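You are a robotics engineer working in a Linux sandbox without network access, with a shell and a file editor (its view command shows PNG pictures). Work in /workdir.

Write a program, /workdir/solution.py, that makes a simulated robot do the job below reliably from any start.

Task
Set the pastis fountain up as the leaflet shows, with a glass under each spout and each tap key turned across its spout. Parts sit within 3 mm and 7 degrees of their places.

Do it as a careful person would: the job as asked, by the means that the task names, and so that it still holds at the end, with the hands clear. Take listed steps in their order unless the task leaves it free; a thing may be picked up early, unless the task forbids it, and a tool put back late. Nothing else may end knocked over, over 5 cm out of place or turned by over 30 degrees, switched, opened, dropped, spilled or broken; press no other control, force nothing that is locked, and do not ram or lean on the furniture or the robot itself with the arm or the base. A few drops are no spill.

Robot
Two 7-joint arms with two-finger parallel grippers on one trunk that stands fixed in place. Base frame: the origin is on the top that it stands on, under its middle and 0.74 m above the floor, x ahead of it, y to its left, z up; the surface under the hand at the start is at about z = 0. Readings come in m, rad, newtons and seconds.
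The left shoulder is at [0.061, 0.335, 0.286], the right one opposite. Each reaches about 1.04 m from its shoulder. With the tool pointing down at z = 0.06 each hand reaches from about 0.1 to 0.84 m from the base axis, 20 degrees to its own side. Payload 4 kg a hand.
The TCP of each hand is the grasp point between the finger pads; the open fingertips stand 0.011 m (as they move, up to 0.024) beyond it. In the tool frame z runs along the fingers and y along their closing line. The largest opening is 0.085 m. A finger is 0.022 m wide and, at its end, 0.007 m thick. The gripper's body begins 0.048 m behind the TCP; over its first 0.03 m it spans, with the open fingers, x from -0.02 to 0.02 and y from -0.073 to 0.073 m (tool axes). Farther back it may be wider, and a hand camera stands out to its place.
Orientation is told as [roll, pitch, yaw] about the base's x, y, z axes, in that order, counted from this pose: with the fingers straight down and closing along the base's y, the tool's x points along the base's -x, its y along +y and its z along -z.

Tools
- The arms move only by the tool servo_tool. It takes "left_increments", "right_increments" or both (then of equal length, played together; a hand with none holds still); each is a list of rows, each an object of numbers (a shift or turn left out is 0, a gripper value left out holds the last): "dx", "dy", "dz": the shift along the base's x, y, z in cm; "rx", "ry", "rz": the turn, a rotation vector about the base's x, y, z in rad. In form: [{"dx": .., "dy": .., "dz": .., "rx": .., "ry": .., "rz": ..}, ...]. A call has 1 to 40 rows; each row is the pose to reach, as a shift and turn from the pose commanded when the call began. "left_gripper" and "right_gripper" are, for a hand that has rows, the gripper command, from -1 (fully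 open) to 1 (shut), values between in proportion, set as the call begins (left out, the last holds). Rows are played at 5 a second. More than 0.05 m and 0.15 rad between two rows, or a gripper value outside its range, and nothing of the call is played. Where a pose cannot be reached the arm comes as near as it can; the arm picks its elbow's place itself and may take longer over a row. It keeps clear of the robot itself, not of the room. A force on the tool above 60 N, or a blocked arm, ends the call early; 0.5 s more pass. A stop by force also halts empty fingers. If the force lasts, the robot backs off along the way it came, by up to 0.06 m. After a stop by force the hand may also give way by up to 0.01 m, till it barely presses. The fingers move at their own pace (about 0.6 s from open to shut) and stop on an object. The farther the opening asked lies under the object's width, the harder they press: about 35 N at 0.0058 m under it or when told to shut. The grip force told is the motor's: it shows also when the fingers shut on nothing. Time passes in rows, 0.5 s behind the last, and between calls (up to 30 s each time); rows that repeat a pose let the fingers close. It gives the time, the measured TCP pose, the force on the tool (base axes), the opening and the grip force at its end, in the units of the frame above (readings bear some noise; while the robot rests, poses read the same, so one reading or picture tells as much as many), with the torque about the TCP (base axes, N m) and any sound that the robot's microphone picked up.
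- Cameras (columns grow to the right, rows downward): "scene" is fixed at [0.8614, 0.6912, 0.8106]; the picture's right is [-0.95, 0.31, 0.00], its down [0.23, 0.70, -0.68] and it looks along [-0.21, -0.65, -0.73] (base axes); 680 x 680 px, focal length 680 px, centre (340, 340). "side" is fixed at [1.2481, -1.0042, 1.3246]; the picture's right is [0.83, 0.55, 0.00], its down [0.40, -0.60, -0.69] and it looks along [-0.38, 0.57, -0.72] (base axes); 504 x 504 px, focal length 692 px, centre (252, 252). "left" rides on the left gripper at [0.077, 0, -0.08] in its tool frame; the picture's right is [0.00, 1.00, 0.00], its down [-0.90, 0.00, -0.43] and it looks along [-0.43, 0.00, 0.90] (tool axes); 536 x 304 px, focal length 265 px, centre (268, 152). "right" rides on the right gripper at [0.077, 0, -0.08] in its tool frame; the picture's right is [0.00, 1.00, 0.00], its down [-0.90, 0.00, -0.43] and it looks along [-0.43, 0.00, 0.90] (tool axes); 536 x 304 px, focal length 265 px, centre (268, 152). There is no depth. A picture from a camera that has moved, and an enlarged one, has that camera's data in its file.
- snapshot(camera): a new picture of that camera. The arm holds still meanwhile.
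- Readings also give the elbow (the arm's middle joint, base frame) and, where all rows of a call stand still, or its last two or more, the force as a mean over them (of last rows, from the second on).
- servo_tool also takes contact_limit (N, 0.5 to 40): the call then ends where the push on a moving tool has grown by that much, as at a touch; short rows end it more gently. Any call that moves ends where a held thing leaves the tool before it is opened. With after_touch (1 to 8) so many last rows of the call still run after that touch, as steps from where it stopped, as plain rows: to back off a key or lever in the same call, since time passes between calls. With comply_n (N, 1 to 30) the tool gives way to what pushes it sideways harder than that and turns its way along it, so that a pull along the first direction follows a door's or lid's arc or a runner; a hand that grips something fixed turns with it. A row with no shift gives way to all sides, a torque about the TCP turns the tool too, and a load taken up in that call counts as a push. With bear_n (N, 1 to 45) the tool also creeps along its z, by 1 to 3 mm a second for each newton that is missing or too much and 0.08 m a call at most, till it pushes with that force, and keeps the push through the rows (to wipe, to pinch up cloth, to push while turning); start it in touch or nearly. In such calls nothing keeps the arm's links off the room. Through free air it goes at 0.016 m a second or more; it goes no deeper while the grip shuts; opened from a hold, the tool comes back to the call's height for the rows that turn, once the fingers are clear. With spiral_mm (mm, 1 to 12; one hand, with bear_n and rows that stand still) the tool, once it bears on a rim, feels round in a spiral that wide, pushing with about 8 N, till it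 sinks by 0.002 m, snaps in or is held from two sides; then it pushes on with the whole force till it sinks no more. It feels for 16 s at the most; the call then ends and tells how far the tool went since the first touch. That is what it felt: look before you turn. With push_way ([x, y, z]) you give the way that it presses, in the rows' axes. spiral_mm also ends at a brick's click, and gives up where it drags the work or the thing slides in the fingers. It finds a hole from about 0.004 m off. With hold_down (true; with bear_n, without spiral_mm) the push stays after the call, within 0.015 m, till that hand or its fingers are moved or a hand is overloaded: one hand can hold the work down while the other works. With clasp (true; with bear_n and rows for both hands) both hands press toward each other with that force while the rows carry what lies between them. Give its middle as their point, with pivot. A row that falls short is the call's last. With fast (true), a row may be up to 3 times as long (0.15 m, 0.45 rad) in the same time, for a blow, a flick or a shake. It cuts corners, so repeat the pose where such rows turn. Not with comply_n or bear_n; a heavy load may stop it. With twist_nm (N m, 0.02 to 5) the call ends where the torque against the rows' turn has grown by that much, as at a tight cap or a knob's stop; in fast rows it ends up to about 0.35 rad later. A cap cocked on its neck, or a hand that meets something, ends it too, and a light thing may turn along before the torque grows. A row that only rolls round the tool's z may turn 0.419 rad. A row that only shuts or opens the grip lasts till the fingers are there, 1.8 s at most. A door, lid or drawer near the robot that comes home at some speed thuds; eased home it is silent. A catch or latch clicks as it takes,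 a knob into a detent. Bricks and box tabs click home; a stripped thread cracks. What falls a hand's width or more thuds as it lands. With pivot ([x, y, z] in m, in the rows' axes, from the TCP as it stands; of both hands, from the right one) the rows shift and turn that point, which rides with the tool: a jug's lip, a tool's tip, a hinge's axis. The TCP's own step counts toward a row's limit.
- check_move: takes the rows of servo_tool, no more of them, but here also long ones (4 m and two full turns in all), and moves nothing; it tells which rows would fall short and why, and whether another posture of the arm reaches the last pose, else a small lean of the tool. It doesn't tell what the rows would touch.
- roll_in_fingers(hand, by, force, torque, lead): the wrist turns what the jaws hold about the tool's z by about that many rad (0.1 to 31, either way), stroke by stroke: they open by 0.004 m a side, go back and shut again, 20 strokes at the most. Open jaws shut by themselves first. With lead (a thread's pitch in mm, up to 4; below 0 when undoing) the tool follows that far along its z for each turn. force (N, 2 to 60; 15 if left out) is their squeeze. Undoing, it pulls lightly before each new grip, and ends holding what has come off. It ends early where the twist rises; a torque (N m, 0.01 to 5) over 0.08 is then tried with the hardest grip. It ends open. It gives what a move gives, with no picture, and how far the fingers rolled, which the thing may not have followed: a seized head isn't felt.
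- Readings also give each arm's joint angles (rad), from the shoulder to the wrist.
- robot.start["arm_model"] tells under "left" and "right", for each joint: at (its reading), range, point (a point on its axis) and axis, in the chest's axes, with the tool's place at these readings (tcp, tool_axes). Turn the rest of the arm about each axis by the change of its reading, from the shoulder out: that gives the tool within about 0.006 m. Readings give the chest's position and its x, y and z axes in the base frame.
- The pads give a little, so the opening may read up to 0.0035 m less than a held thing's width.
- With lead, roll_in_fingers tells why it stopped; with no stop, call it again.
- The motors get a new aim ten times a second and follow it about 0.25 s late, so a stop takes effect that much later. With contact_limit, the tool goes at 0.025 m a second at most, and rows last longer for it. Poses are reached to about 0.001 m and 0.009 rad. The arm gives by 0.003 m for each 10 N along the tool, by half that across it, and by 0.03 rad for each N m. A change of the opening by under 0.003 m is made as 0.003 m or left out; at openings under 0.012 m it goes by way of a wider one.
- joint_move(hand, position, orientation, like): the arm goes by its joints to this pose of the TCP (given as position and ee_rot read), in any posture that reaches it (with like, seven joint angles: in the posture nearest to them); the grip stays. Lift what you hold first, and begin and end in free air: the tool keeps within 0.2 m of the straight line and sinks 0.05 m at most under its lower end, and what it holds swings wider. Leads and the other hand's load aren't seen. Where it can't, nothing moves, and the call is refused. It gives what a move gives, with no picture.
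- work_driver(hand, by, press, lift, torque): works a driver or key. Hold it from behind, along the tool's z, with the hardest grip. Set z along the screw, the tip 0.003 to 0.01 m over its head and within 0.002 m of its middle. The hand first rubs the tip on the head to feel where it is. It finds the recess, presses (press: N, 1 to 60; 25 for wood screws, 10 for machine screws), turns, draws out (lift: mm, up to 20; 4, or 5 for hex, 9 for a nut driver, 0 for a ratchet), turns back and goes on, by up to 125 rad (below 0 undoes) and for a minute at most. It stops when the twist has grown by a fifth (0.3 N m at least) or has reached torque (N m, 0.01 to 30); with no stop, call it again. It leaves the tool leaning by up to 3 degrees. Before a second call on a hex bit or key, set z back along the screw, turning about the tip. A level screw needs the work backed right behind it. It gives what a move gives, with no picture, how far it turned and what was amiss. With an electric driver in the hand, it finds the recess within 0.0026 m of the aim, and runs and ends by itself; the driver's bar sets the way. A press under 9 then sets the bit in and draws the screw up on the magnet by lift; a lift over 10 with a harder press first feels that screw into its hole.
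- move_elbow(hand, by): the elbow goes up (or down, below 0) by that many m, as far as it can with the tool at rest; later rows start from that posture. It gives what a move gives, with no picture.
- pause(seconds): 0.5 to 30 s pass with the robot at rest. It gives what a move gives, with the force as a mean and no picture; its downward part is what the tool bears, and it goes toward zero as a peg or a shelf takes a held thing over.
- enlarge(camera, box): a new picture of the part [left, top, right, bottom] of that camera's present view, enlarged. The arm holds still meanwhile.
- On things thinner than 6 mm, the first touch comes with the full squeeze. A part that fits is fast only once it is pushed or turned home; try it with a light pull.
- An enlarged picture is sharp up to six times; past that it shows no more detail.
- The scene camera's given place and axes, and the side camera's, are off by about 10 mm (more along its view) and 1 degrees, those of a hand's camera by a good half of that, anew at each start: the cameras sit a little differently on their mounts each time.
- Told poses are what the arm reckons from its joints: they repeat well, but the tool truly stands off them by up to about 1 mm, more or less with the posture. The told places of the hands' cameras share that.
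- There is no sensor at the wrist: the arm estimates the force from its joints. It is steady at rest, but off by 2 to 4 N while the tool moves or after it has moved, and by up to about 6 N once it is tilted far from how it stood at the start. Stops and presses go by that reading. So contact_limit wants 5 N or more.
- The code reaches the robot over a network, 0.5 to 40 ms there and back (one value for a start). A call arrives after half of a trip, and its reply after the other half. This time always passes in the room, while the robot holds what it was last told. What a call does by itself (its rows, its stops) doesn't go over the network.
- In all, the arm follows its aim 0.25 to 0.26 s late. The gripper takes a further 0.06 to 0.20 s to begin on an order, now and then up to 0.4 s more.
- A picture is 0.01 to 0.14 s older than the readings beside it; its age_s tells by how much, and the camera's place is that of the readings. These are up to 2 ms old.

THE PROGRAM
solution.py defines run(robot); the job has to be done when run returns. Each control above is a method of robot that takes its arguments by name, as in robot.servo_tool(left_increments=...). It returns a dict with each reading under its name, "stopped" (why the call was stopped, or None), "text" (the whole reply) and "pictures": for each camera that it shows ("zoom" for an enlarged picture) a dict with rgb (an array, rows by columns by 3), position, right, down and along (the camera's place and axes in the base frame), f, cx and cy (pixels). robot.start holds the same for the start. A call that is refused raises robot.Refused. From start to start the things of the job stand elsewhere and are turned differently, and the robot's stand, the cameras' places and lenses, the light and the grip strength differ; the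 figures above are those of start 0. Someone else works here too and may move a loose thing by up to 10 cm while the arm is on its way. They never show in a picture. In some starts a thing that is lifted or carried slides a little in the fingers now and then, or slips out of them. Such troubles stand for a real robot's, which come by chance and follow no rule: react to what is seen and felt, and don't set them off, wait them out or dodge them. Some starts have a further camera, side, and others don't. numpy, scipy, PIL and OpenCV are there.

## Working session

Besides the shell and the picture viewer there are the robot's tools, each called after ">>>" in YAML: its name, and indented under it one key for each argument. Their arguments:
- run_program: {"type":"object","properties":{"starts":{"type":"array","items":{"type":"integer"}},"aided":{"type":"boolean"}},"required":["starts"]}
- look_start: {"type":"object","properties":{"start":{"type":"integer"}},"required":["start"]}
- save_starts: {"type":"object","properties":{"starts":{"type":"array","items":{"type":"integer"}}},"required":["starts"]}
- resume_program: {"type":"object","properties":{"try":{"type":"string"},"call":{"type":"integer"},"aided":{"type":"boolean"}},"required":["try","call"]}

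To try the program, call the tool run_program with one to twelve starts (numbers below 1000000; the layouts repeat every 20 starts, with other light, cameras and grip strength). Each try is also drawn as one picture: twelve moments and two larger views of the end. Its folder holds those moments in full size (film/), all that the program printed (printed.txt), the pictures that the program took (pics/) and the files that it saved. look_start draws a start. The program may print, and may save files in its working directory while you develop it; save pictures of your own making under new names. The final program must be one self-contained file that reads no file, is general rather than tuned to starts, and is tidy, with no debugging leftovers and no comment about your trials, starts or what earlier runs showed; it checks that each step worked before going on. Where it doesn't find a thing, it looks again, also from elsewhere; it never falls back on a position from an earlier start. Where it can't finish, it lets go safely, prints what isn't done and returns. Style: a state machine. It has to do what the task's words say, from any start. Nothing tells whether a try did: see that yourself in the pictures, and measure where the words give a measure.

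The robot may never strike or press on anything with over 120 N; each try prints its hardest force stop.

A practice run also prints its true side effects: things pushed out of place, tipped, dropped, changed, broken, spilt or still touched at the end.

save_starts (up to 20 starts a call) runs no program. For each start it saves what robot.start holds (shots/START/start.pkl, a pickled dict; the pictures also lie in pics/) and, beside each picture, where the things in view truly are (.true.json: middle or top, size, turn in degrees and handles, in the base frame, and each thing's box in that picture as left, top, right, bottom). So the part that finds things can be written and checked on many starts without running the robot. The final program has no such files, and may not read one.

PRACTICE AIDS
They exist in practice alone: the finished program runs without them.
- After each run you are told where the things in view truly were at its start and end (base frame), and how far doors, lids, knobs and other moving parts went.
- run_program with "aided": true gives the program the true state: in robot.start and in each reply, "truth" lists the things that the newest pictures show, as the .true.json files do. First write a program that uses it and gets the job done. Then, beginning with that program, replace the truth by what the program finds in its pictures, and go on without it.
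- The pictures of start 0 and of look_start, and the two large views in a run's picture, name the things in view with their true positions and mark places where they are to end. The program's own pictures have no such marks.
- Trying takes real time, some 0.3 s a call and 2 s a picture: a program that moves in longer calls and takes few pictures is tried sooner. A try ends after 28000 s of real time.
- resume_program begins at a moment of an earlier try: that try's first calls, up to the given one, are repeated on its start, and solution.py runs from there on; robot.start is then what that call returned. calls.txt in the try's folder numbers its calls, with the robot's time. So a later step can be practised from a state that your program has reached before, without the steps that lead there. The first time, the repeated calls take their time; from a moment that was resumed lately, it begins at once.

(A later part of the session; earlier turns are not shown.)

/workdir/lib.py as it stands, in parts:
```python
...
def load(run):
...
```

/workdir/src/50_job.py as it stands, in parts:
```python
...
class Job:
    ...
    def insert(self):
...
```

```bash
cd /workdir && cat src/30_vision.py src/90_dev.py src/91_drop.py ed.py nt.sh fin.py
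```

```text
# ---------------------------------------------------------------- seeing

class View:
    """A picture, the place of its camera, and the pixels that the hand's own load and fingers cover."""

    def __init__(self, picture, mount=None):
        axes = np.c_[picture["right"], picture["down"], picture["along"]]
        self.told = Pose(picture["position"], Rotation.from_matrix(axes).as_matrix())
        self.mount = mount or Pose()
        self.focal, self.centre = picture["f"], np.array([picture["cx"], picture["cy"]])
        self.image = cv2.GaussianBlur(picture["rgb"].astype(np.float32), (0, 0), 0.6)
        self.free = np.zeros(self.image.shape[:2], np.uint8)
        self.free[3:-3, 3:-3] = 1
        self.grains = {}

    @property
    def pose(self):
        return self.told @ self.mount

    def project(self, points):
        q = self.pose.local(points)
        return self.centre + self.focal * q[..., :2] / np.maximum(q[..., 2:], 0.005)

    def scale(self, point):
        """Pixels for each m, at that point."""
        return self.focal / max(self.pose.local(point)[2], 0.02)

    def covered(self, outlines, margin=0.5 * MM):
        """The same view, less the pixels behind each of these sets of points."""
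        view = copy.copy(self)
        view.free = self.free.copy()
        for points in outlines:
            hull = cv2.convexHull(np.round(self.project(points)).astype(np.int32))
            cv2.fillConvexPoly(view.free, hull, 0)
            cv2.polylines(view.free, [hull], True, 0, max(3, round(2 * margin * self.scale(points.mean(0)))))
        return view

    def cells(self, pixels):
        rows, cols = self.free.shape
        return np.clip(pixels[..., 1], 0, rows - 1).astype(int), np.clip(pixels[..., 0], 0, cols - 1).astype(int)

    def shows(self, points):
        return self.free[self.cells(self.project(points))] > 0

    def normals(self, points, tangents):
        along = unit(self.project(points + tangents * 1e-4) - self.project(points))
        return np.c_[-along[:, 1], along[:, 0]]

    def edges_of(self, shape, pose, others=()):
        """The edge points of a shape that should show in this view, and their normals in the picture."""
        eye = self.pose.p
        points, tangents = shape.seen_from(pose.local(eye))
        points, tangents = pose.apply(points), tangents @ pose.R.T
        keep = self.shows(points)
        for other in others:
            keep[keep] = ~other.kind.shape.hides(other.pose.local(points[keep]), other.pose.local(eye))
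        return points[keep], self.normals(points[keep], tangents[keep])

    def grain(self, blur):
        """For each pixel a complex number: its angle is twice that of the edge there, its size (0 to 1)
        tells how plain that edge is."""
        blur = round(float(np.clip(blur, 0.7, 6.0)), 1)
        if blur not in self.grains:
            gx, gy = (cv2.Sobel(self.image, cv2.CV_32F, dx, 1 - dx, scale=1 / 8) for dx in (1, 0))
            xx, yy, xy = (cv2.GaussianBlur(g.sum(-1), (0, 0), blur) for g in (gx * gx, gy * gy, gx * gy))
            self.grains[blur] = (xx - yy + 2j * xy) / (xx + yy + 3 * np.percentile(xx + yy, 30) + 4)
        return self.grains[blur]

    def edge_offsets(self, points, normals, window):
        """How many pixels along its normal the picture's edge lies from each point, and a weight for each."""
        steps = np.arange(-window - 1.5, window + 1.51, 0.5)
        sideways = np.array([-1.5, 0, 1.5])[:, None] * (normals[:, None, None, ::-1] * [1, -1])
        probes = self.project(points)[:, None, None] + steps[:, None, None] * normals[:, None, None] + sideways
        probes = (probes - 0.5).astype(np.float32).reshape(len(points), -1, 2)
        strips = cv2.remap(self.image, probes, None, cv2.INTER_LINEAR, borderMode=cv2.BORDER_REPLICATE)
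        strips = strips.reshape(len(points), len(steps), 3, 3).mean(2)
        slope = np.linalg.norm(strips[:, 2:] - strips[:, :-2], axis=-1)
        before, here, after, steps = slope[:, :-2], slope[:, 1:-1], slope[:, 2:], steps[2:-2]
        merit = here * ((here >= before) & (here > after)) * np.exp(-0.5 * (steps / (0.6 * window)) ** 2)
        best = np.arange(len(points)), merit.argmax(1)
        a, b, c = before[best], here[best], after[best]
        offsets = steps[best[1]] + 0.25 * (a - c) / np.minimum(a - 2 * b + c, -1e-6)
        return np.where(merit[best] > 2, offsets, 0), np.where(merit[best] > 2, b / (b + 12), 0)


def scan(shape, pose, shifts, views, blur, others=(), samples=160, least=0.75):
    """For each shift of the pose: how well (-1 to 1) the shape's edges run along edges in the views.
    It counts against a pose if less than the least share of its edges shows."""
    total, count = np.zeros(len(shifts)), np.zeros(len(shifts))
    for view in views:
        eye = view.pose.p
        points, tangents = shape.seen_from(pose.local(eye), samples)
        points, tangents = pose.apply(points), tangents @ pose.R.T
        open_to_view = np.ones(len(points), bool)
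        for other in others:
            open_to_view &= ~other.kind.shape.hides(other.pose.local(points), other.pose.local(eye))
        across = np.conj(view.normals(points, tangents) @ [1, 1j]) ** 2
        cells = view.cells(view.project(points + shifts[:, None]))
        seen = view.free[cells] * open_to_view
        grain = view.grain(blur * view.scale(pose.apply(shape.middle)))
        total += ((grain[cells] * across).real * seen).mean(1)
        count += seen.mean(1)
    return total / np.maximum(count, least * len(views))


def agreement(shape, pose, views, others=(), least=0.75):
    return scan(shape, pose, np.zeros((1, 3)), views, 0.0, others, 800, least)[0]


def sweep(shape, poses, shifts, views, blur, others=(), least=0.75):
    """Of these poses, each with each of the shifts, the one that agrees best with the views."""
    scores = np.array([scan(shape, pose, shifts, views, blur, others, 400, least) for pose in poses])
    which, shift = np.unravel_index(scores.argmax(), scores.shape)
    return poses[which].shifted(shifts[shift])


def fit(shape, pose, views, slack, reach=3 * MM, others=(), axes=np.eye(3)):
    """The pose that lays the shape's edges on those of the views, which are sought within a reach.
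    slack is the likely error of the given pose: three shifts along the axes and three turns about them."""
    prior, frame = pose, np.kron(np.eye(2), axes)
    stiffness = frame @ np.diag(np.asarray(slack, float) ** -2) @ frame.T
    for window in reach * np.array([1, 0.7, 0.4, 0.25, 0.15]):
        rows, gaps, weights, widths = [], [], [], []
        for view in views:
            points, normals = view.edges_of(shape, pose, others)
            if len(points):
                pixels = max(2.0, window * view.scale(pose.apply(shape.middle)))
                offsets, strengths = view.edge_offsets(points, normals, pixels)
                q = view.pose.local(points)
                push = view.focal / q[:, 2:] * np.c_[normals, -(normals * q[:, :2]).sum(1) / q[:, 2]] @ view.pose.R.T
                rows.append(np.c_[push, np.cross(points - pose.p, push)])
                gaps.append(offsets)
                weights.append(strengths)
                widths.append(np.full(len(points), pixels / 4))
        if not rows:
            break
        rows, gaps, weights, widths = (np.concatenate(column) for column in (rows, gaps, weights, widths))
        drift = np.r_[pose.p - prior.p, turn_between(prior.R, pose.R)]
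        step = np.zeros(6)
        for _ in range(10):
            trust = 0.2 * weights / (1 + ((rows @ step - gaps) / widths) ** 2)
            step = np.linalg.solve(rows.T @ (trust[:, None] * rows) + stiffness,
                                   rows.T @ (trust * gaps) - stiffness @ drift)
        pose = Pose(pose.p + step[:3], turn(step[3:]) @ pose.R)
    return pose


def solve_mount(views, poses):
    """The mount that makes the poses of the foot in these views one upright pose on the table; and that pose."""
    seen = [view.pose.inverse() @ pose for view, pose in zip(views, poses)]

    def unpack(x):
        return Pose(x[:3], turn(x[3:6])), upright([x[6], x[7], TABLE], x[8])

    def misfit(x):
        mount, foot = unpack(x)
        errors = [x[:3] / (6 * MM), x[3:6] / 0.012]
        for view, relative in zip(views, seen):
            pose = view.told @ mount @ relative
            errors += [(pose.p - foot.p) / (0.4 * MM), turn_between(foot.R, pose.R) / 0.002]
        return np.concatenate(errors)

    first = np.r_[np.zeros(6), poses[0].p[:2], poses[0].yaw]
    return unpack(least_squares(misfit, first, x_scale=MM, loss="soft_l1", f_scale=2).x)


def grid(half, step):
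    line = np.arange(-half + step / 2, half, step)
    return np.array([(x, y, 0) for x in line for y in line])


def standing(shift, yaw=0.2, height=0.1 * MM):
    """The slack of a part that stands upright."""
    return np.array([shift, shift, height, 1e-4, 1e-4, yaw])


def has_colour(part, views):
    """Whether the part has its colour in most of the views that show it."""
    if not part.kind.colour:
        return True
    test, points = part.kind.colour[0], part.pose.apply(part.kind.colour[1])
    votes = [test(*np.median(view.image[view.cells(view.project(points[shown]))], axis=0))
             for view in views for shown in [view.shows(points)] if shown.any()]
    return 2 * sum(votes) >= len(votes)


def likeness(part, views, others=(), least=0.75):
    """How well the views agree with a part: about 1 where it is, and under a half where it is not."""
    return agreement(part.kind.shape, part.pose, views, others, least) / part.kind.plain


def refine(part, views, others=(), least=0.75):
    """The exact pose of a part that rests on something, from a pose that is some mm off."""
    kind, shape = part.kind, part.kind.shape
    turns = kind.period or part.lies
    yaws = np.arange(-3, 4) * 1.5 * MM / shape.radius if turns else [0.0]
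    poses = [part.pose.turned(UP * yaw, part.middle) for yaw in yaws]
    pose = sweep(shape, poses, grid(8 * MM, 0.5 * MM), views, 0.4 * MM, others, least)
    if kind is STEM:
        poses = [pose.turned(pose.R[:, 2] * yaw, pose.p) for yaw in np.arange(0, QUARTER, 0.05)]
        pose = sweep(Shape(shape.bodies[1]), poses, np.zeros((1, 3)), views, 0.0)
    return fit(shape, pose, views, standing(2 * MM, 0.05 if turns else 1e-4), 1.5 * MM, others)


def held_key_poses(pose, view, tool, lifted):
    """The poses that agree with the near end of a held key's wing, where brass gives way to black.
    Little else of the key shows. Once lifted, it may have slid down the pads and pitched."""
    wing = (pose.apply(KEY.shape.bodies[1].corners) - view.pose.p) @ tool.R
    x, _, z = wing[np.argmax(wing[:, 0] / wing[:, 2])]
    gaps, found = np.arange(12, -16, -0.08) * MM, []
    for aside in wing[:, 1].mean() + np.linspace(-1.5, 1.5, 7) * MM:
        line = view.pose.p + (np.outer(gaps, [1, 0, 0]) + [x, aside, z]) @ tool.R.T
        colours = ndimage.gaussian_filter1d(view.image[view.cells(view.project(line))], 2, axis=0)
        change = np.linalg.norm(np.gradient(np.sqrt(colours), axis=0), axis=1)
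        brass = np.flatnonzero(0.8 * colours[:, 0] - colours[:, 2] > 18).max(initial=0)
        found.append(gaps[np.argmax(change * (np.abs(gaps - gaps[brass]) < 0.5 * MM))])
    gap = np.median(found)
    if not lifted or gap < 0:
        return [pose.shifted(tool.R[:, 0] * gap)]
    down = -gap * z / (x + gap)
    slid, pitches = pose.shifted(tool.R[:, 2] * down), np.linspace(-1, 1, 11) * min(0.07, 0.02 * down / MM)
    return [slid.turned(tool.R[:, 1] * pitch, slid.apply(UP * 30 * MM)) for pitch in pitches]


def refine_held(part, view, tool, lifted):
    """The likeness and the pose of a part that may have slid and turned between the fingers of a tool."""
    kind = part.kind

    def best_of(poses, shifts, blur, slack):
        pose = sweep(kind.shape, poses, np.array(shifts) * MM @ tool.R.T, [view], blur, (), 0.3)
        slack = [*np.multiply(slack, MM), 0.02, 0.02, 0.02 if kind.period else 1e-4]
        pose = fit(kind.shape, pose, [view], slack, 2 * MM, (), tool.R)
        return likeness(Part(kind, pose), [view], (), 0.3), pose

    if kind is KEY:
        shifts = box([0], np.arange(-1.5, 1.6, 0.25), [0])
        return best_of(held_key_poses(part.pose, view, tool, lifted), shifts, 0.3 * MM, (0.2, 1, 0.1))
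    slides = box(np.arange(-10, 10, 0.7), (-1, 0, 1), np.arange(-5, 9, 0.7) if lifted else [0])
    score, pose = best_of([part.pose], slides, 0.5 * MM, (2, 1, 2 if lifted else 0.3))
    if lifted and score < 1:
        angles = np.linspace(-0.09, 0.09, 7)
        turns = box([0], angles, angles) if kind is CROWN else box(angles, angles, [0])
        poses = [part.pose.turned(tool.R @ vector, part.pose.apply(UP * kind.pinch)) for vector in turns]
        score, pose = max((score, pose), best_of(poses, slides[::2], 0.7 * MM, (2, 1, 2)), key=lambda find: find[0])
    return score, pose


def refine_fallen(part, views, others):
    """The pose of a part that may lean or lie on anything, from views of two sides."""
    shape, steps = part.kind.shape, np.arange(-7, 8) * MM
    pose = sweep(shape, [part.pose], np.array(box(steps, steps, steps)), views, 0.8 * MM, others)
    for reach in (4 * MM, 2 * MM):
        pose = fit(shape, pose, views, [4 * MM] * 3 + [0.1] * 3, reach, others)
    surface = min((TABLE, BOARD, MARBLE, part.kind.stands), key=lambda height: abs(height - pose.p[2]))
    if pose.tilt < 0.05 and abs(pose.p[2] - surface) < 2 * MM:
        pose = upright([*pose.apply(shape.middle)[:2], surface], pose.yaw)
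    return refine(Part(part.kind, pose), views, others)


def resting_poses(kind, fallen, step):
    """The poses in which a part may be found, with its middle over the origin."""
    shape, poses = kind.shape, []
    for tilt in (0.0, *kind.tilts) if fallen else (0.0,):
        pose = Pose(R=turn([tilt, 0, 0]))
        pose.p -= [*pose.apply(shape.middle)[:2], pose.apply(shape.corners)[:, 2].min()]
        lever = max(shape.radius if kind.period else 0, np.sin(tilt) * shape.height / 2, MM)
        yaws = np.arange(0, 2 * np.pi if tilt else kind.period or 0.1, np.clip(2.5 * step / lever, 0.1, 0.4))
        heights = {TABLE, BOARD, MARBLE, BOARD if tilt else kind.stands} if fallen else {kind.stands}
        poses += [upright(UP * height, yaw) @ pose for height in heights for yaw in yaws]
    return poses


def search(kind, views, centre, half, others=(), most=6, least=0.75, fallen=False):
    """The likeliest parts of a kind in a square about a point, as (likeness, part), the best first."""
    tile = min(half, 0.04)
    step = min(max(2.5 * MM, kind.shape.radius / 25), tile / 4)
    poses, shifts, peaks = resting_poses(kind, fallen, step), grid(tile, step), []
    side = round(np.sqrt(len(shifts)))
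    for middle in grid(tile * np.ceil(half / tile), 2 * tile) + [*centre[:2], 0]:
        near = [view for view in views if view.shows(middle + grid(1.5 * tile, tile)).any()]
        if near:
            scores = np.array([scan(kind.shape, pose.shifted(middle), shifts, near, 0.6 * step, least=least)
                               for pose in poses])
            best = scores.max(0)
            for i in np.flatnonzero(best == ndimage.maximum_filter(best.reshape(side, side), 7).ravel()):
                peaks.append((best[i], Part(kind, poses[scores[:, i].argmax()].shifted(middle + shifts[i]))))
    parts = []
    for _, part in sorted(peaks, key=lambda peak: -peak[0])[:40 * most]:
        if (len(parts) < most and all(np.linalg.norm(part.middle - other.middle) > 6 * MM for other in parts)
                and has_colour(part, views) and not any(part.overlaps(other) for other in others)):
            parts.append(part)
    slack = [5 * MM] * 3 + [0.1, 0.1, 0.2] if fallen else standing(0.01, 0.3 if kind.period else 1e-4)
    for part in parts:
        part.pose = fit(kind.shape, part.pose, views, slack, others=others)
    return sorted(((likeness(part, views, others, least), part) for part in parts), key=lambda find: -find[0])


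# ================================================================ development only
import pickle, traceback, io
np.set_printoptions(precision=4, suppress=True, linewidth=200)
NAMES = {'fountain foot': FOOT, 'fountain stem': STEM, 'pastis glass': GLASS, 'tap crown': CROWN, 'tap key': KEY, 'red seal': SEAL, 'glass globe': GLOBE, 'ice strainer': STRAINER, 'fountain lid': LID}
LOG = []; TRACE = []; BUDGET = 800
class Spy:
    def __init__(s, robot):
        s.r = robot; s.start = robot.start; s.Refused = robot.Refused; s.n = 0; s.truth = robot.start.get('truth'); s.t = 0
    def __getattr__(s, name):
        def call(**kw):
            if s.n > BUDGET: raise SystemError('call budget')
            r = getattr(s.r, name)(**kw); s.n += 1
            s.t = r.get('t', s.t)
            if r.get('truth'): s.truth = r['truth']
            TRACE.append((s.n, name, {k: v for k, v in r.items() if k not in ('pictures', 'text', 'arm_model')}))
            for p in r['pictures'].values(): p['call'] = s.n; p['truth'] = r.get('truth')
            for l in r['text'].split('\n'):
                if l and not any(l.startswith(k) for k in ('t:', 'left_', 'right_', 'chest', 'taken')) and 'joints allow' not in l and 'times; it' not in l: print(f'   |{s.n}|', l)
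            return r
        return call
_init = View.__init__
def _vinit(s, picture, mount=None):
    _init(s, picture, mount); s.picture = picture
View.__init__ = _vinit
def pack(v):
    p = dict(v.picture); p['rgb'] = cv2.imencode('.png', p['rgb'])[1]
    return dict(picture=p, mount=(v.mount.p, v.mount.R), free=cv2.imencode('.png', v.free)[1])
def tpose(t): return upright([*t['centre'][:2], t['foot_top_z'][0]], np.radians(t['yaw']))
NOTES = io.StringIO()
def note(s, *a): print(f'[{s.robot.n} t{s.robot.t}]', *[round(float(x), 4) if isinstance(x, (float, np.floating)) else x for x in a], file=NOTES)
def seen(s, tag, kind, pose, view, score, others=(), before=None):
    extra = []; views = view if isinstance(view, list) else [view]; view = views[0]
    if before is not None: extra += ['moved', ((pose.p - before.p) / MM).round(2), np.degrees(turn_between(before.R, pose.R)).round(1)]
    ts = [t for t in view.picture.get('truth') or [] if NAMES.get(t['name']) is kind]
    if ts:
        mid = pose.apply(kind.shape.middle); t = min(ts, key=lambda t: np.linalg.norm(t['centre'] - mid)); extra += ['truth', t['centre'], t['foot_top_z'], t['yaw'], t.get('tilt'), 'err', ((mid - t['centre']) / MM).round(1)]
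    s.note(tag, kind.name, round(score, 2), pose.p, round(np.degrees(pose.yaw), 1), f't{np.degrees(pose.tilt):.1f}', *extra)
    LOG.append(dict(tag=tag, kind=kind.name, pose=(pose.p, pose.R), before=before and (before.p, before.R), views=[pack(v) for v in views], score=score, others=[(o.kind.name, o.pose.p, o.pose.R) for o in others], call=s.robot.n))
Job.note, Job.seen = note, seen
def surveyed(s, centre, views):
    LOG.append(dict(tag='survey', centre=centre, views=[pack(v) for v in views], foot=(s.foot.pose.p, s.foot.pose.R), call=s.robot.n, others=[(o.kind.name, o.pose.p, o.pose.R) for o in s.parts()]))
def debug_recover(s):
    s.note('recover at', s.hand.pose.p, s.hand.width, s.hand.squeeze); print('   at call', s.robot.n)
Job.surveyed, Job.debug_recover = surveyed, debug_recover
def run(robot):
    try: Job(Spy(robot)).run()
    except Exception: print(traceback.format_exc()[-700:])
    open('notes.txt', 'w').write(NOTES.getvalue()); pickle.dump(LOG, open('log.pkl', 'wb')); pickle.dump(TRACE, open('trace.pkl', 'wb'))

# dev: lets chosen parts fall once, to practise the recovery
BUDGET = 1300; MOST_SETBACKS = 24
_carry = Job.carry
DROPS = {STEM: [(0.7, 0.012)], GLASS: [(0.8, 0.008)], KEY: [(0.2, 0.05), (0.3, 0.03)], STRAINER: [(1.0, 0.015)]}
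def carry(s):
    hand, kind = s.hand, s.hand.load.kind
    rng = np.random.default_rng(int(abs(s.foot.pose.p[0]) * 1e6) + s.robot.n)
    if DROPS.get(kind) and abs(s.part.pose.p[2] - kind.stands) < MM and s.setbacks_at_grasp == s.setbacks and hand is s.hand_for(s.part.pose.p):
        lean, height = DROPS[kind].pop(0)
        best = None
        for _ in range(300):
            spot = s.foot.pose.p + [rng.uniform(-0.12, 0.1), hand.sign * rng.uniform(0.16, 0.38), 0]
            a = rng.uniform(0, 6.28); way = np.array([np.cos(a), np.sin(a), 0])
            pts = spot + np.outer([0, 0.5, 1.0, 1.3], way) * kind.shape.height
            free = min(np.linalg.norm((p.corners[:, None] - pts)[..., :2], axis=-1).min() for p in s.parts())
            free = min(free, 0.74 - pts[:, 0].max(), 0.4 - np.abs(pts[:, 1] - s.foot.pose.p[1]).max())
            if best is None or min(free, 0.05) > best[0]: best = (min(free, 0.05), spot, way)
        _, spot, way = best
        tool = s.tool_for(Pose(spot + UP * 0.012)); hand.go(hand.aim.raised(0.03))
        s.travel(hand, tool.raised(0.13))
        tool = tool.turned(np.cross(UP, way) * lean, spot + UP * 0.012)
        low = (tool @ hand.load.pose).apply(kind.shape.corners)[:, 2].min()
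        tool = tool.raised(0.012 + height - low)
        hand.go(tool.raised(0.1), tool)
        print('DROP', kind.name, s.robot.n, spot.round(3), way.round(2))
        hand.set_fingers(kind.opening + 0.01)
        raise SystemError('still held')
    return _carry(s)
carry.__name__ = 'carry'
Job.carry = carry
def edit(p, *pairs):
    s=open(p).read()
    for a,b in pairs:
        assert s.count(a)==1,(p,a,s.count(a)); s=s.replace(a,b)
    open(p,'w').write(s)
def between(p,a,b,new):
    s=open(p).read(); i=s.index(a); j=s.index(b,i) if b else len(s); open(p,'w').write(s[:i]+new+s[j:])
#!/bin/bash
# nt.sh RUN FROM TO : compact notes
awk -v a=$2 -v b=$3 '{n=substr($1,2)+0; if(n>=a&&n<=b) print}' /workdir/runs/$1/notes.txt | sed -E 's/ t[0-9.]+\]/]/; s/ +/ /g; s/\[ /[/g; s/ \]/]/g; s/truth (\[[^]]*\]) \[[^]]*\]/T\1/'
import sys
from lib import *
for d in sorted(sum((glob.glob('runs/'+a) for a in sys.argv[1:]),[])):
    if not os.path.exists(d+'/trace.pkl'): continue
    T=pickle.load(open(d+'/trace.pkl','rb')); tr=[r['truth'] for _,_,r in T if r.get('truth')]
    if not tr: continue
    last={}
    for t in tr[-14:]:
        for o in t:
            if o['name'] in NAMES:
                last[(o['name'],) if NAMES[o['name']] not in (GLASS,KEY) else (o['name'],)+tuple(np.sign(np.array(o['centre'][:2])-F['centre'][:2])) if 'F' in globals() else None]=o
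                if o['name']=='fountain foot': F=o
    last.pop(None,None)
    f=last.get(('fountain foot',)); s=d[5:]
    if not f: continue
    for n in ('fountain stem','tap crown','red seal','glass globe','ice strainer','fountain lid'):
        o=last.get((n,))
        if o: s+=f" {n.split()[-1][:3]} {np.round((np.array(o['centre'][:2])-f['centre'][:2])*1000).astype(int)} t{o.get('tilt',0)}".replace('[ ','[').replace('  ',' ')
    c=last.get(('tap crown',))
    if c: s+=f" | cy {wrap(c['yaw']-f['yaw'],90):.0f} keys "+str([int(wrap(o['yaw']-c['yaw']-45,90)) for k,o in last.items() if k[0]=='tap key'])
    print(s)
```

```bash
cd /workdir && cat runs/013_start31/printed.txt | cut -c1-220 | head -90
```

```text
   |56| right hand out of reach, approached as far as the arm can: row 13 (row 13: joint 4 at its end (1 is at the shoulder); short by 0.022 m and 0.0 rad)
carry: the right hand did not get there: out of reach
   at call 56
   |87| right hand out of reach, approached as far as the arm can: row 9 (row 9: joint 6 at its end (1 is at the shoulder); short by 0.005 m and 0.07 rad)
carry: the right hand did not get there: out of reach
   at call 87
DROP tap key 191 [0.581 0.365 0.   ] [ 0.74 -0.67  0.  ]
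carry: the tap key has left the fingers
   at call 192
DROP tap key 216 [ 0.616 -0.285  0.   ] [-0.8  0.6  0. ]
carry: the tap key has left the fingers
   at call 217
   |327| right hand out of reach, approached as far as the arm can: row 12 (row 12: joint 4 at its end (1 is at the shoulder); short by 0.004 m and 0.07 rad)
   |329| left hand out of reach, approached as far as the arm can: row 17 (row 17: joint 6 at its end (1 is at the shoulder); short by 0.002 m and 0.105 rad)
carry: the left hand did not get there: out of reach
   at call 329
   |331| left hand out of reach, approached as far as the arm can: row 2 (row 2: joint 6 at its end (1 is at the shoulder); short by 0.001 m and 0.052 rad)
carry: the left hand did not get there: out of reach
   at call 331
   |333| left hand out of reach, approached as far as the arm can: row 2 (row 2: joint 6 at its end (1 is at the shoulder); short by 0.001 m and 0.052 rad)
carry: the left hand did not get there: out of reach
   at call 333
   |335| left hand out of reach, approached as far as the arm can: row 3 (row 3: joint 6 at its end (1 is at the shoulder); short by 0.001 m and 0.07 rad)
put_back: the left hand did not get there: out of reach
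   at call 335
   |337| left hand out of reach, approached as far as the arm can: row 3 (row 3: joint 6 at its end (1 is at the shoulder); short by 0.002 m and 0.052 rad)
put_back: the left hand did not get there: out of reach
   at call 337
   |342| right hand out of reach, approached as far as the arm can: row 7 (row 7: joint 4 at its end (1 is at the shoulder); short by 0.011 m and 0.0 rad)
put_back: the right hand did not get there: out of reach
   at call 342
   |344| right hand out of reach, approached as far as the arm can: row 4 (row 4: joint 4 at its end (1 is at the shoulder); short by 0.006 m and 0.0 rad)
put_back: the right hand did not get there: out of reach
   at call 344
   |346| right hand out of reach, approached as far as the arm can: row 4 (row 4: joint 4 at its end (1 is at the shoulder); short by 0.007 m and 0.0 rad)
put_back: the right hand did not get there: out of reach
   at call 346
   |348| right hand out of reach, approached as far as the arm can: row 4 (row 4: joint 4 at its end (1 is at the shoulder); short by 0.006 m and 0.0 rad)
put_back: the right hand did not get there: out of reach
   at call 348
   |350| right hand out of reach, approached as far as the arm can: row 4 (row 4: joint 4 at its end (1 is at the shoulder); short by 0.006 m and 0.0 rad)
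put_back: the right hand did not get there: out of reach
   at call 350
   |352| right hand out of reach, approached as far as the arm can: row 4 (row 4: joint 4 at its end (1 is at the shoulder); short by 0.006 m and 0.0 rad)
put_back: the right hand did not get there: out of reach
   at call 352
   |354| right hand out of reach, approached as far as the arm can: row 4 (row 4: joint 4 at its end (1 is at the shoulder); short by 0.006 m and 0.0 rad)
put_back: the right hand did not get there: out of reach
   at call 354
   |356| right hand out of reach, approached as far as the arm can: row 4 (row 4: joint 4 at its end (1 is at the shoulder); short by 0.006 m and 0.0 rad)
put_back: the right hand did not get there: out of reach
   at call 356
   |358| right hand out of reach, approached as far as the arm can: row 4 (row 4: joint 4 at its end (1 is at the shoulder); short by 0.006 m and 0.0 rad)
put_back: the right hand did not get there: out of reach
   at call 358
   |360| right hand out of reach, approached as far as the arm can: row 4 (row 4: joint 4 at its end (1 is at the shoulder); short by 0.006 m and 0.0 rad)
put_back: the right hand did not get there: out of reach
   at call 360
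   |362| right hand out of reach, approached as far as the arm can: row 4 (row 4: joint 4 at its end (1 is at the shoulder); short by 0.006 m and 0.0 rad)
put_back: the right hand did not get there: out of reach
   at call 362
   |364| right hand out of reach, approached as far as the arm can: row 4 (row 4: joint 4 at its end (1 is at the shoulder); short by 0.006 m and 0.0 rad)
put_back: the right hand did not get there: out of reach
   at call 364
   |366| right hand out of reach, approached as far as the arm can: row 4 (row 4: joint 4 at its end (1 is at the shoulder); short by 0.007 m and 0.0 rad)
put_back: the right hand did not get there: out of reach
   at call 366
   |368| right hand out of reach, approached as far as the arm can: row 4 (row 4: joint 4 at its end (1 is at the shoulder); short by 0.007 m and 0.0 rad)
put_back: the right hand did not get there: out of reach
   at call 368
   |370| right hand out of reach, approached as far as the arm can: row 4 (row 4: joint 4 at its end (1 is at the shoulder); short by 0.007 m and 0.0 rad)
put_back: the right hand did not get there: out of reach
   at call 370
   |372| right hand out of reach, approached as far as the arm can: row 4 (row 4: joint 4 at its end (1 is at the shoulder); short by 0.007 m and 0.0 rad)
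put_back: the right hand did not get there: out of reach
   at call 372
   |374| right hand out of reach, approached as far as the arm can: row 4 (row 4: joint 4 at its end (1 is at the shoulder); short by 0.006 m and 0.0 rad)
put_back: the right hand did not get there: out of reach
   at call 374
   |376| stopped in row 36 (right hand): the force on the tool changed by as much as was asked; the commanded pose now lies on the row's line, as far along as the tool got
Not done: tap key, seal, globe, strainer, lid
```

```bash
cd /workdir && grep -n "key" runs/013_start31/notes.txt | sed -E 's/ t[0-9.]+\]/]/; s/ +/ /g; s/\[ /[/g; s/ \]/]/g; s/truth (\[[^]]*\]) \[[^]]*\]/T\1/' | cut -c1-200 | tail -45
```

```text
15:[31] examine tap key 1.07 [0.6675 0.3709 0.014] 93.2 t0.0 T[0.666, 0.369, 0.033] 93.0 0 err [1.5 1.9 -0.6]
16:[32] examine tap key 0.88 [0.6939 0.4325 0.014] 92.8 t0.0 T[0.693, 0.431, 0.033] 93.0 0 err [0.9 1.5 -0.6]
19:[40] examine tap key 1.04 [0.6153 -0.3175 0.014] 90.1 t0.0 T[0.615, -0.317, 0.033] 90.0 0 err [0.3 -0.5 -0.5]
21:[42] examine tap key 1.09 [0.5551 -0.3173 0.014] 89.9 t0.0 T[0.555, -0.317, 0.033] 90.0 0 err [0.1 -0.3 -0.5]
74:[181] examine tap key 1.19 [0.6669 0.371 0.014] 93.4 t0.0 T[0.666, 0.369, 0.033] 93.0 0 err [0.9 2. -0.5]
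75:[183] examine tap key 1.21 [0.6671 0.3707 0.014] 93.4 t0.0 T[0.666, 0.369, 0.033] 93.0 0 err [1.1 1.7 -0.5]
76:[187] load tap key 0.76 [0.6675 0.3709 0.0141] 93.2 t0.1 moved [0.7 0.17 -0.] [0.1 -0.1 -0.2] T[0.667, 0.369, 0.033] 93.0 0 err [0.5 1.9 -0.5]
78:[203] study tap key 0.9 [0.5838 0.3528 0.0257] -120.9 t108.3 moved [-0. -0.15 -0.09] [0.8 -1.6 -0.1] T[0.598, 0.343, 0.019] -119.0 104 err [1.2 1.4 0.9]
79:[206] examine tap key 1.09 [0.6152 -0.317 0.014] 89.9 t0.0 T[0.615, -0.317, 0.033] 90.0 0 err [0.2 0. -0.5]
80:[208] examine tap key 1.06 [0.6152 -0.3168 0.014] 89.9 t0.0 T[0.615, -0.317, 0.033] 90.0 0 err [0.2 0.2 -0.5]
81:[212] load tap key 0.52 [0.6154 -0.3168 0.0142] 89.8 t0.1 moved [0.26 0.43 -0.] [-0.1 -0. 0.] T[0.615, -0.317, 0.033] 90.0 0 err [0.4 0.2 -0.4]
83:[228] study tap key 0.83 [0.611 -0.2707 0.0239] 51.0 t104.7 moved [-2.03 -3.2 -0.47] [1.6 -0.7 -6.4] T[0.597, -0.26, 0.019] 51.0 104 err [0.2 0.6 0.2]
84:[230] examine tap key 1.11 [0.5551 -0.3172 0.014] 89.9 t0.0 T[0.555, -0.317, 0.033] 90.0 0 err [0.1 -0.2 -0.5]
85:[232] examine tap key 1.05 [0.5553 -0.317 0.014] 89.9 t0.0 T[0.555, -0.317, 0.033] 90.0 0 err [0.3 0. -0.5]
86:[236] load tap key 0.51 [0.5562 -0.3165 0.0141] 90.0 t0.3 moved [0.82 0.41 -0.] [-0.1 -0.3 -0.] T[0.556, -0.317, 0.033] 90.0 0 err [0.1 0.6 -0.5]
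88:[241] load tap key 0.98 [0.5292 -0.0084 0.1474] 135.4 t0.1 moved [-0.17 -0.17 -0.01] [-0.1 0.2 0.] T[0.529, -0.009, 0.166] 136.0 0 err [0.2 0.5 -0.1]
89:[243] load tap key 0.93 [0.529 -0.0092 0.1341] 135.4 t0.2 moved [0.01 0.03 -0.01] [0.1 -0. -0.] T[0.529, -0.009, 0.153] 136.0 0 err [0. -0.3 -0.5]
91:[247] check tap key 1.2 [0.5297 -0.0096 0.116] -44.4 t0.4 moved [-0.15 -0.93 0.04] [-0.4 0. 0.1] T[0.53, -0.009, 0.135] 136.0 0 err [-0.3 -0.5 -0.5]
92:[250] examine tap key 1.18 [0.693 0.4326 0.014] 93.4 t0.0 T[0.693, 0.431, 0.033] 93.0 0 err [0. 1.6 -0.5]
93:[252] examine tap key 1.22 [0.6933 0.4323 0.014] 93.5 t0.0 T[0.693, 0.431, 0.033] 93.0 0 err [0.3 1.3 -0.5]
94:[256] load tap key 0.73 [0.6942 0.4322 0.0144] 93.7 t0.1 moved [0.51 -0.47 -0.] [0.1 -0. 0.1] T[0.694, 0.43, 0.033] 94.0 0 err [0.2 2.2 -0.2]
96:[262] load tap key 0.82 [0.6138 0.0774 0.1472] 136.0 t0.5 moved [-0.15 -0.13 -0.01] [-0.3 0.2 0.4] T[0.614, 0.076, 0.166] 135.0 0 err [-0.1 1.5 -0.4]
97:[264] load tap key 0.81 [0.6145 0.0781 0.1339] 135.7 t0.2 moved [-0.04 -0.06 -0.01] [-0.1 0.1 0.2] T[0.614, 0.077, 0.152] 135.0 0 err [0.6 1.2 0.4]
99:[268] check tap key 1.22 [0.6139 0.0789 0.116] 135.2 t0.5 moved [-0.25 0.68 0.01] [-0.3 0.4 -0.4] T[0.614, 0.077, 0.135] 135.0 0 err [0.1 2. -0.6]
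100:[272] examine tap key 1.15 [0.6108 -0.2707 0.0239] 50.9 t104.7 T[0.597, -0.26, 0.019] 51.0 104 err [0. 0.7 0.2]
101:[274] examine tap key 1.16 [0.6107 -0.2708 0.0239] 50.9 t104.7 T[0.597, -0.26, 0.019] 51.0 104 err [-0. 0.6 0.2]
102:[284] offered tap key 0 [0.5216 -0.2071 0.0877] 179.8 t52.1 moved [0. 9.17 -10.04] [58.6 95.3 0.3] T[0.522, -0.192, 0.099] 0.0 51 err [-0.3 -0.6 0.]
103:[291] load tap key 0.72 [0.5217 -0.1307 0.0996] -179.8 t0.4 moved [0.13 1.26 -0.01] [-0.2 0. 0.2] T[0.522, -0.132, 0.119] 0.0 1 err [-0.3 1.4 -0.9]
105:[299] load tap key 0.58 [0.6153 -0.0054 0.1482] 46.2 t0.1 moved [0.17 0.46 -0.] [-0. -0.1 0.1] T[0.614, -0.008, 0.168] -134.0 0 err [1.2 2.6 -1.4]
106:[301] load tap key 0.36 [0.6151 -0.0065 0.1335] 46.2 t0.2 moved [-0.02 0.12 0.] [0.1 -0. -0.] T[0.614, -0.009, 0.153] -134.0 1 err [1.1 2.5 -1.]
108:[305] check tap key 1.19 [0.6151 -0.0062 0.116] 46.1 t0.5 moved [-0.54 -0.24 0.] [0.5 0. -0.1] T[0.614, -0.009, 0.135] -134.0 0 err [1.1 2.6 -0.6]
109:[307] examine tap key 1.02 [0.5839 0.353 0.0257] -121.3 t108.3 T[0.598, 0.343, 0.019] -119.0 104 err [1.2 1.5 0.9]
110:[309] examine tap key 0.87 [0.584 0.3528 0.0257] -121.4 t108.3 T[0.598, 0.343, 0.019] -119.0 104 err [1.4 1.3 0.9]
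111:[321] offered tap key 0 [0.5214 0.276 0.199] 0.9 t54.1 moved [-0.05 -8.49 -8.82] [-55.8 -95.5 0.2] T[0.521, 0.261, 0.209] 179.0 49 err [0.4 0.1 0.8]
112:[328] load tap key 1.11 [0.5209 0.2031 0.2056] 1.0 t4.2 moved [-0.13 -0.73 -0.06] [-0.1 -0.1 0.] T[0.521, 0.202, 0.225] -179.0 4 err [-0.3 -0.3 -1.]
```

```bash
cd /workdir && python3 - <<'E'
import pickle, numpy as np
T=pickle.load(open('runs/013_start31/trace.pkl','rb'))
for n,name,r in T:
    if n>=300 and r.get('truth'):
        print(n,name,[(o['centre'],o['yaw'],o.get('tilt')) for o in r['truth'] if o['name']=='tap key'])
    if n>=305 and n<345 or n>372: print('  ',n,name,np.round(r['left_position'],3),np.round(r['left_ee_rot'],2),np.round(r['right_position'],3),np.round(r['right_ee_rot'],2))
E
cat tmp/ik.py
```

```text
300 servo_tool [([0.614, 0.077, 0.135], 169.0, 0), ([0.614, -0.009, 0.153], -134.0, 1), ([0.53, -0.009, 0.135], 137.0, 0), ([0.598, 0.343, 0.019], -119.0, 104)]
301 enlarge [([0.614, 0.077, 0.135], 169.0, 0), ([0.614, -0.009, 0.153], -134.0, 1), ([0.53, -0.009, 0.135], 137.0, 0), ([0.598, 0.343, 0.019], -119.0, 104)]
302 servo_tool [([0.614, 0.076, 0.135], 168.0, 0), ([0.614, -0.009, 0.139], -134.0, 1), ([0.53, -0.009, 0.135], 137.0, 0), ([0.598, 0.343, 0.019], -119.0, 104)]
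303 servo_tool [([0.614, 0.076, 0.135], 168.0, 0), ([0.614, -0.009, 0.135], -134.0, 0), ([0.53, -0.009, 0.135], 137.0, 0), ([0.598, 0.343, 0.019], -119.0, 104)]
304 servo_tool [([0.614, 0.076, 0.135], 168.0, 0), ([0.614, -0.009, 0.135], -134.0, 0), ([0.53, -0.009, 0.135], 137.0, 0), ([0.598, 0.343, 0.019], -119.0, 104)]
305 enlarge [([0.614, 0.076, 0.135], 168.0, 0), ([0.614, -0.009, 0.135], -134.0, 0), ([0.53, -0.009, 0.135], 137.0, 0), ([0.598, 0.343, 0.019], -119.0, 104)]
import sys; sys.path.insert(0,'/workdir')
from lib import *
class Arm:
    def __init__(s,start,side):
        m=start['arm_model'][side]; s.m={k:np.array(v,float) for k,v in m.items()}; s.chest=np.array(start['chest position'])
    def fk(s,q):
        m=s.m; T=Pose(); pts=[]
        for a,p,d in zip(m['axis'],m['point'],q-m['at']):
            pts.append(T.apply(p)+s.chest); R=turn(a*d); T=T@Pose(p-R@p,R)
        return Pose(T.apply(m['tcp'])+s.chest,T.R@m['tool_axes'].T),pts
    def ik(s,pose,q0,w=0.02):
        def f(q):
            t,_=s.fk(q); return np.r_[(t.p-pose.p)*100,turn_between(pose.R,t.R)*30,(q-q0)*w*10]
        q=least_squares(f,q0).x; return q,np.abs(f(q)[:6]).max()
if __name__=='__main__':
    for st in range(20):
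        f=glob.glob(f'/workdir/shots/{st}/start.pkl')
        if not f: continue
        S=pickle.load(open(f[0],'rb')); m=S['arm_model']['left']; j=np.array(m['point'])
        print(st,(j[1]+S['chest position']).round(3),[round(np.linalg.norm(a-b),3) for a,b in ((j[1],j[3]),(j[3],j[5]),(j[5],m['tcp']))],np.round(S['left_joint angles'],1),np.round(S['right_joint angles'],1))
    print(m['range']); A=Arm(S,'left'); t,_=A.fk(np.array(S['left_joint angles'])); print(t.p,t.R.round(2),S['left_position'])
    for r in ('013_start30','013_start31'):
        for n,_,x in pickle.load(open(f'/workdir/runs/{r}/trace.pkl','rb')):
            if 'left_position' in x and (r[-1]=='0' and (286<=n<=302 or 338<=n<=353)): print(n,*[f"{s[0]} {np.round(x[s+'_position'],2)} {np.round(x[s+'_ee_rot'],1)} {np.round(x[s+'_joint angles'],1)}".replace('  ',' ') for s in ('left','right')])Traceback (most recent call last):
  File "<stdin>", line 6, in <module>
KeyError: 'left_position'
```

View /workdir/runs/013_start31/film.png

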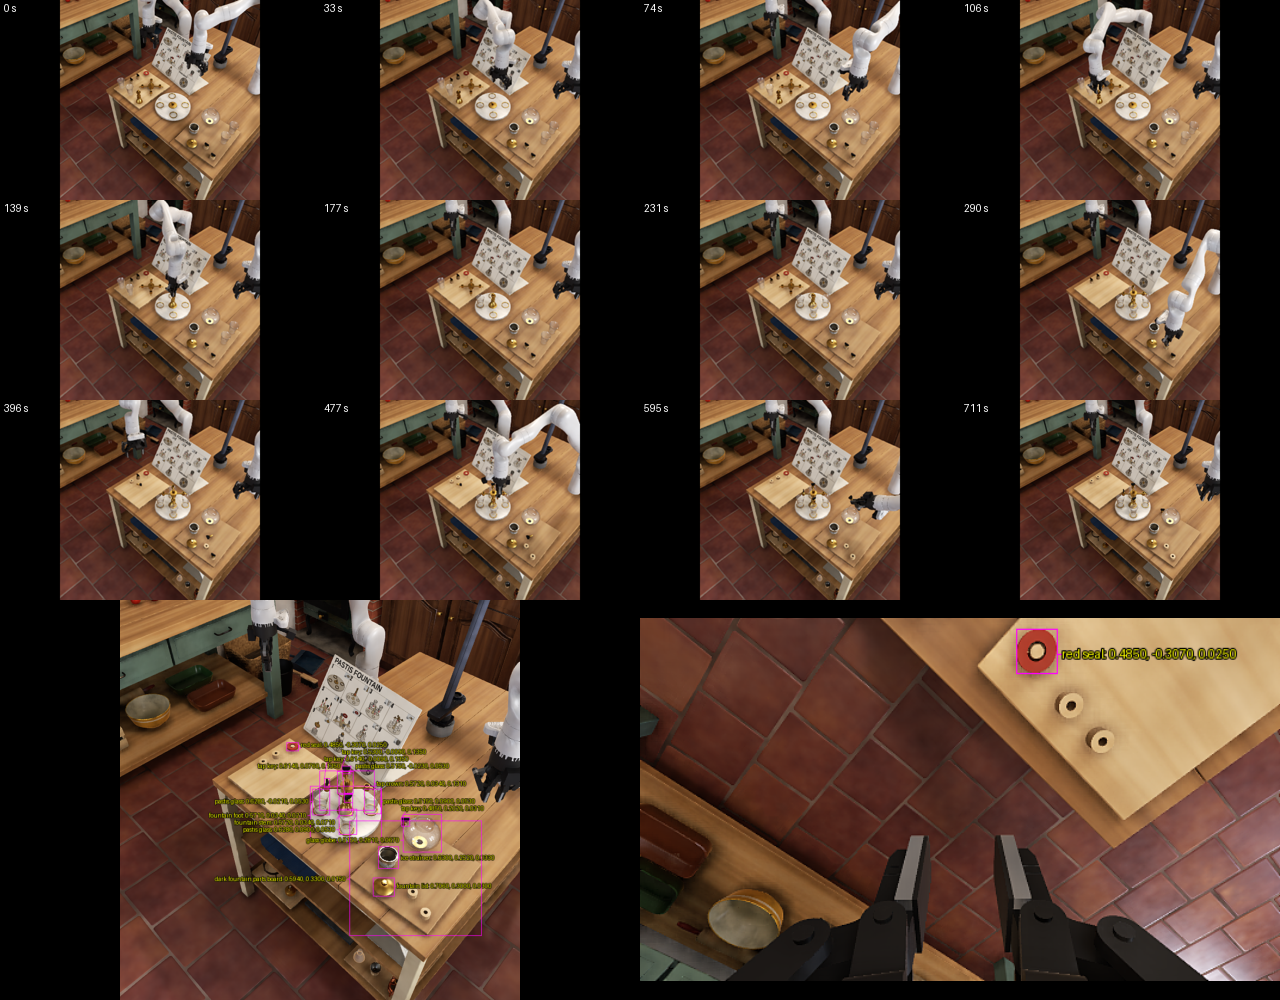

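```bash
cd /workdir && python3 - <<'E'
import pickle, numpy as np
T=pickle.load(open('runs/013_start31/trace.pkl','rb'))
for n,name,r in T:
    if 266<=n<=301:
        k=[(o['yaw']) for o in (r.get('truth') or []) if o['name']=='tap key' and abs(o['centre'][0]-0.614)<0.01 and abs(o['centre'][1]-0.077)<0.01]
        if 'left_position' in r: print(n,name[:5],k,*[f"{s[0]} {np.round(r[s+'_position'],3)} {np.round(r[s+'_ee_rot'],2)}".replace('  ',' ') for s in ('left','right')], np.round(r['left_joint angles'],1) if n in (283,286,287) else '')
E
```

```text
266 servo [135.0] l [0.612 0.079 0.164] [-0.01 0.  2.36] r [ 0.476 -0.414 0.316] [-0. -0. -0.8] 
267 servo [135.0] l [0.612 0.079 0.204] [-0.01 0.  2.36] r [ 0.476 -0.414 0.316] [-0. -0. -0.8] 
269 servo [135.0] l [0.481 0.415 0.316] [-0.  0.  0.8] r [ 0.476 -0.414 0.316] [-0. -0. -0.8] 
270 servo [135.0] l [0.481 0.415 0.316] [-0.  0.  0.8] r [ 0.571 -0.312 0.154] [-0.  0.  -2.95] 
271 servo [135.0] l [0.481 0.415 0.316] [-0.  0.  0.8] r [ 0.609 -0.27  0.088] [0.  0.  2.46] 
273 servo [135.0] l [0.481 0.415 0.316] [-0.  0.  0.8] r [ 0.609 -0.269 0.064] [0.  0.  2.46] 
275 servo [135.0] l [0.481 0.415 0.316] [-0.  0.  0.8] r [ 0.609 -0.269 0.037] [0.  0.  2.45] 
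276 servo [135.0] l [0.481 0.415 0.316] [-0.  0.  0.8] r [ 0.609 -0.269 0.037] [0.  0.  2.45] 
277 servo [135.0] l [0.481 0.415 0.316] [-0.  0.  0.8] r [ 0.609 -0.269 0.037] [0.  0.  2.45] 
278 servo [135.0] l [0.481 0.415 0.316] [-0.  0.  0.8] r [ 0.609 -0.27  0.063] [0.  0.  2.45] 
279 servo [135.0] l [0.481 0.415 0.316] [-0.  0.  0.8] r [ 0.522 -0.216 0.098] [0.  0.  1.57] 
280 servo [135.0] l [0.481 0.415 0.316] [-0.  0.  0.8] r [ 0.522 -0.216 0.098] [ 0.  -0.92 1.57] 
281 servo [135.0] l [0.506 0.077 0.24 ] [ 0.59 -0.  2.31] r [ 0.522 -0.216 0.098] [ 0.  -0.92 1.57] 
282 servo [135.0] l [ 0.52 -0.108 0.165] [ 0.91 -0.  3.14] r [ 0.522 -0.216 0.098] [ 0.  -0.92 1.57] 
283 servo [169.0] l [ 0.52 -0.143 0.137] [ 0.91 -0.  3.14] r [ 0.522 -0.216 0.098] [ 0.  -0.92 1.57] [ 0.3  0.9 -0.2  1.6 -1.3  0.7  0.6]
285 servo [169.0] l [ 0.52 -0.171 0.116] [ 0.91 -0.  3.14] r [ 0.522 -0.216 0.098] [ 0.  -0.92 1.57] 
286 servo [169.0] l [ 0.52 -0.171 0.116] [ 0.91 -0.  3.14] r [ 0.522 -0.216 0.097] [ 0.  -0.91 1.57] [ 0.4  0.9 -0.2  1.6 -1.3  0.6  0.6]
287 servo [169.0] l [ 0.52 -0.171 0.116] [ 0.91 -0.  3.14] r [ 0.522 -0.216 0.097] [ 0.  -0.92 1.57] [ 0.4  0.9 -0.2  1.6 -1.3  0.6  0.6]
288 servo [169.0] l [ 0.52 -0.171 0.115] [ 0.91 -0.  3.14] r [ 0.522 -0.216 0.097] [ 0.  -0.92 1.57] 
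289 servo [169.0] l [ 0.52 -0.171 0.116] [ 0.91 -0.  3.14] r [ 0.522 -0.296 0.159] [ 0.  -0.92 1.57] 
290 servo [169.0] l [ 0.52 -0.132 0.147] [0.  0.  3.14] r [ 0.522 -0.295 0.159] [ 0.  -0.92 1.57] 
292 servo [169.0] l [ 0.52 -0.132 0.147] [0.  0.  3.14] r [ 0.504 -0.341 0.22 ] [-0.  -0.56 3.09] 
293 servo [169.0] l [ 0.52 -0.132 0.147] [0.  0.  3.14] r [ 0.482 -0.399 0.296] [ 0.  -0.12 -1.31] 
294 servo [169.0] l [ 0.52 -0.132 0.147] [0.  0.  3.14] r [ 0.477 -0.414 0.316] [ 0.  0. -0.8] 
295 servo [169.0] l [ 0.603 -0.024 0.2 ] [-0.  0.  1.27] r [ 0.477 -0.414 0.316] [ 0. -0. -0.8] 
296 servo [169.0] l [0.625 0.004 0.2 ] [0.  0.  0.79] r [ 0.477 -0.414 0.316] [ 0. -0. -0.8] 
298 servo [169.0] l [ 0.616 -0.006 0.195] [-0.  0.  0.8] r [ 0.476 -0.414 0.316] [ 0. -0. -0.8] 
300 servo [169.0] l [ 0.616 -0.007 0.18 ] [-0.  0.  0.8] r [ 0.477 -0.414 0.316] [ 0. -0. -0.8] 
```

```bash
cd /workdir && ls runs/013_start31 runs/013_start31/film; sed -n 280,285p runs/013_start31/calls.txt | cut -c1-300; python3 - <<'E'
import pickle, numpy as np, sys
sys.path.insert(0,'tmp')
T=pickle.load(open('runs/013_start31/trace.pkl','rb'))
for n,name,r in T:
    if 281<=n<=285:
        print(n,name,r.get('t'),[(o['name'][:9],o['centre'],o['yaw']) for o in (r.get('truth') or []) if o['name'] in('tap key','tap crown')], r.get('left_wrist_force'), r.get('left_elbow'), r.get('right_elbow'))
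E
```

```text
runs/013_start31:
calls.txt
film
film.png
log.pkl
notes.txt
pics
printed.txt
solution.py
trace.pkl

runs/013_start31/film:
00_0s.png
01_33s.png
02_74s.png
03_106s.png
04_139s.png
05_177s.png
06_231s.png
07_290s.png
08_396s.png
09_477s.png
10_595s.png
11_711s.png
280 513.5 s servo_tool
281 518.8 s servo_tool
282 523.0 s servo_tool
283 524.1 s servo_tool
284 524.1 s enlarge
285 527.2 s servo_tool
281 servo_tool 518.8 [('tap crown', [0.572, 0.034, 0.131], 91.0), ('tap key', [0.614, 0.077, 0.135], 135.0), ('tap key', [0.522, -0.192, 0.099], 0.0), ('tap key', [0.53, -0.009, 0.135], 136.0), ('tap key', [0.598, 0.343, 0.019], -119.0)] [-3.7, -2.1, -1.4] [0.3459, 0.277, 0.5901] [0.3369, -0.53, 0.531]
282 servo_tool 523.0 [('tap crown', [0.572, 0.034, 0.131], 91.0), ('tap key', [0.614, 0.077, 0.135], 135.0), ('tap key', [0.522, -0.192, 0.099], 0.0), ('tap key', [0.53, -0.009, 0.135], 136.0), ('tap key', [0.598, 0.343, 0.019], -119.0)] [-3.4, -1.0, -0.9] [0.346, 0.257, 0.5857] [0.3369, -0.53, 0.531]
283 servo_tool 524.1 [('tap crown', [0.572, 0.034, 0.131], 91.0), ('tap key', [0.614, 0.077, 0.135], 169.0), ('tap key', [0.522, -0.192, 0.099], 0.0), ('tap key', [0.53, -0.009, 0.135], 137.0), ('tap key', [0.598, 0.343, 0.019], -119.0)] [-3.2, -1.0, -0.7] [0.3599, 0.231, 0.5642] [0.3369, -0.53, 0.531]
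284 enlarge None [('tap crown', [0.572, 0.034, 0.131], 91.0), ('tap key', [0.614, 0.077, 0.135], 169.0), ('tap key', [0.522, -0.192, 0.099], 0.0), ('tap key', [0.53, -0.009, 0.135], 137.0), ('tap key', [0.598, 0.343, 0.019], -119.0)] None None None
285 servo_tool 527.2 [('tap crown', [0.572, 0.034, 0.131], 91.0), ('tap key', [0.614, 0.077, 0.135], 169.0), ('tap key', [0.522, -0.192, 0.099], 0.0), ('tap key', [0.53, -0.009, 0.135], 137.0), ('tap key', [0.598, 0.343, 0.019], -119.0)] [-2.2, -0.3, -0.1] [0.371, 0.213, 0.5441] [0.3369, -0.53, 0.531]
```

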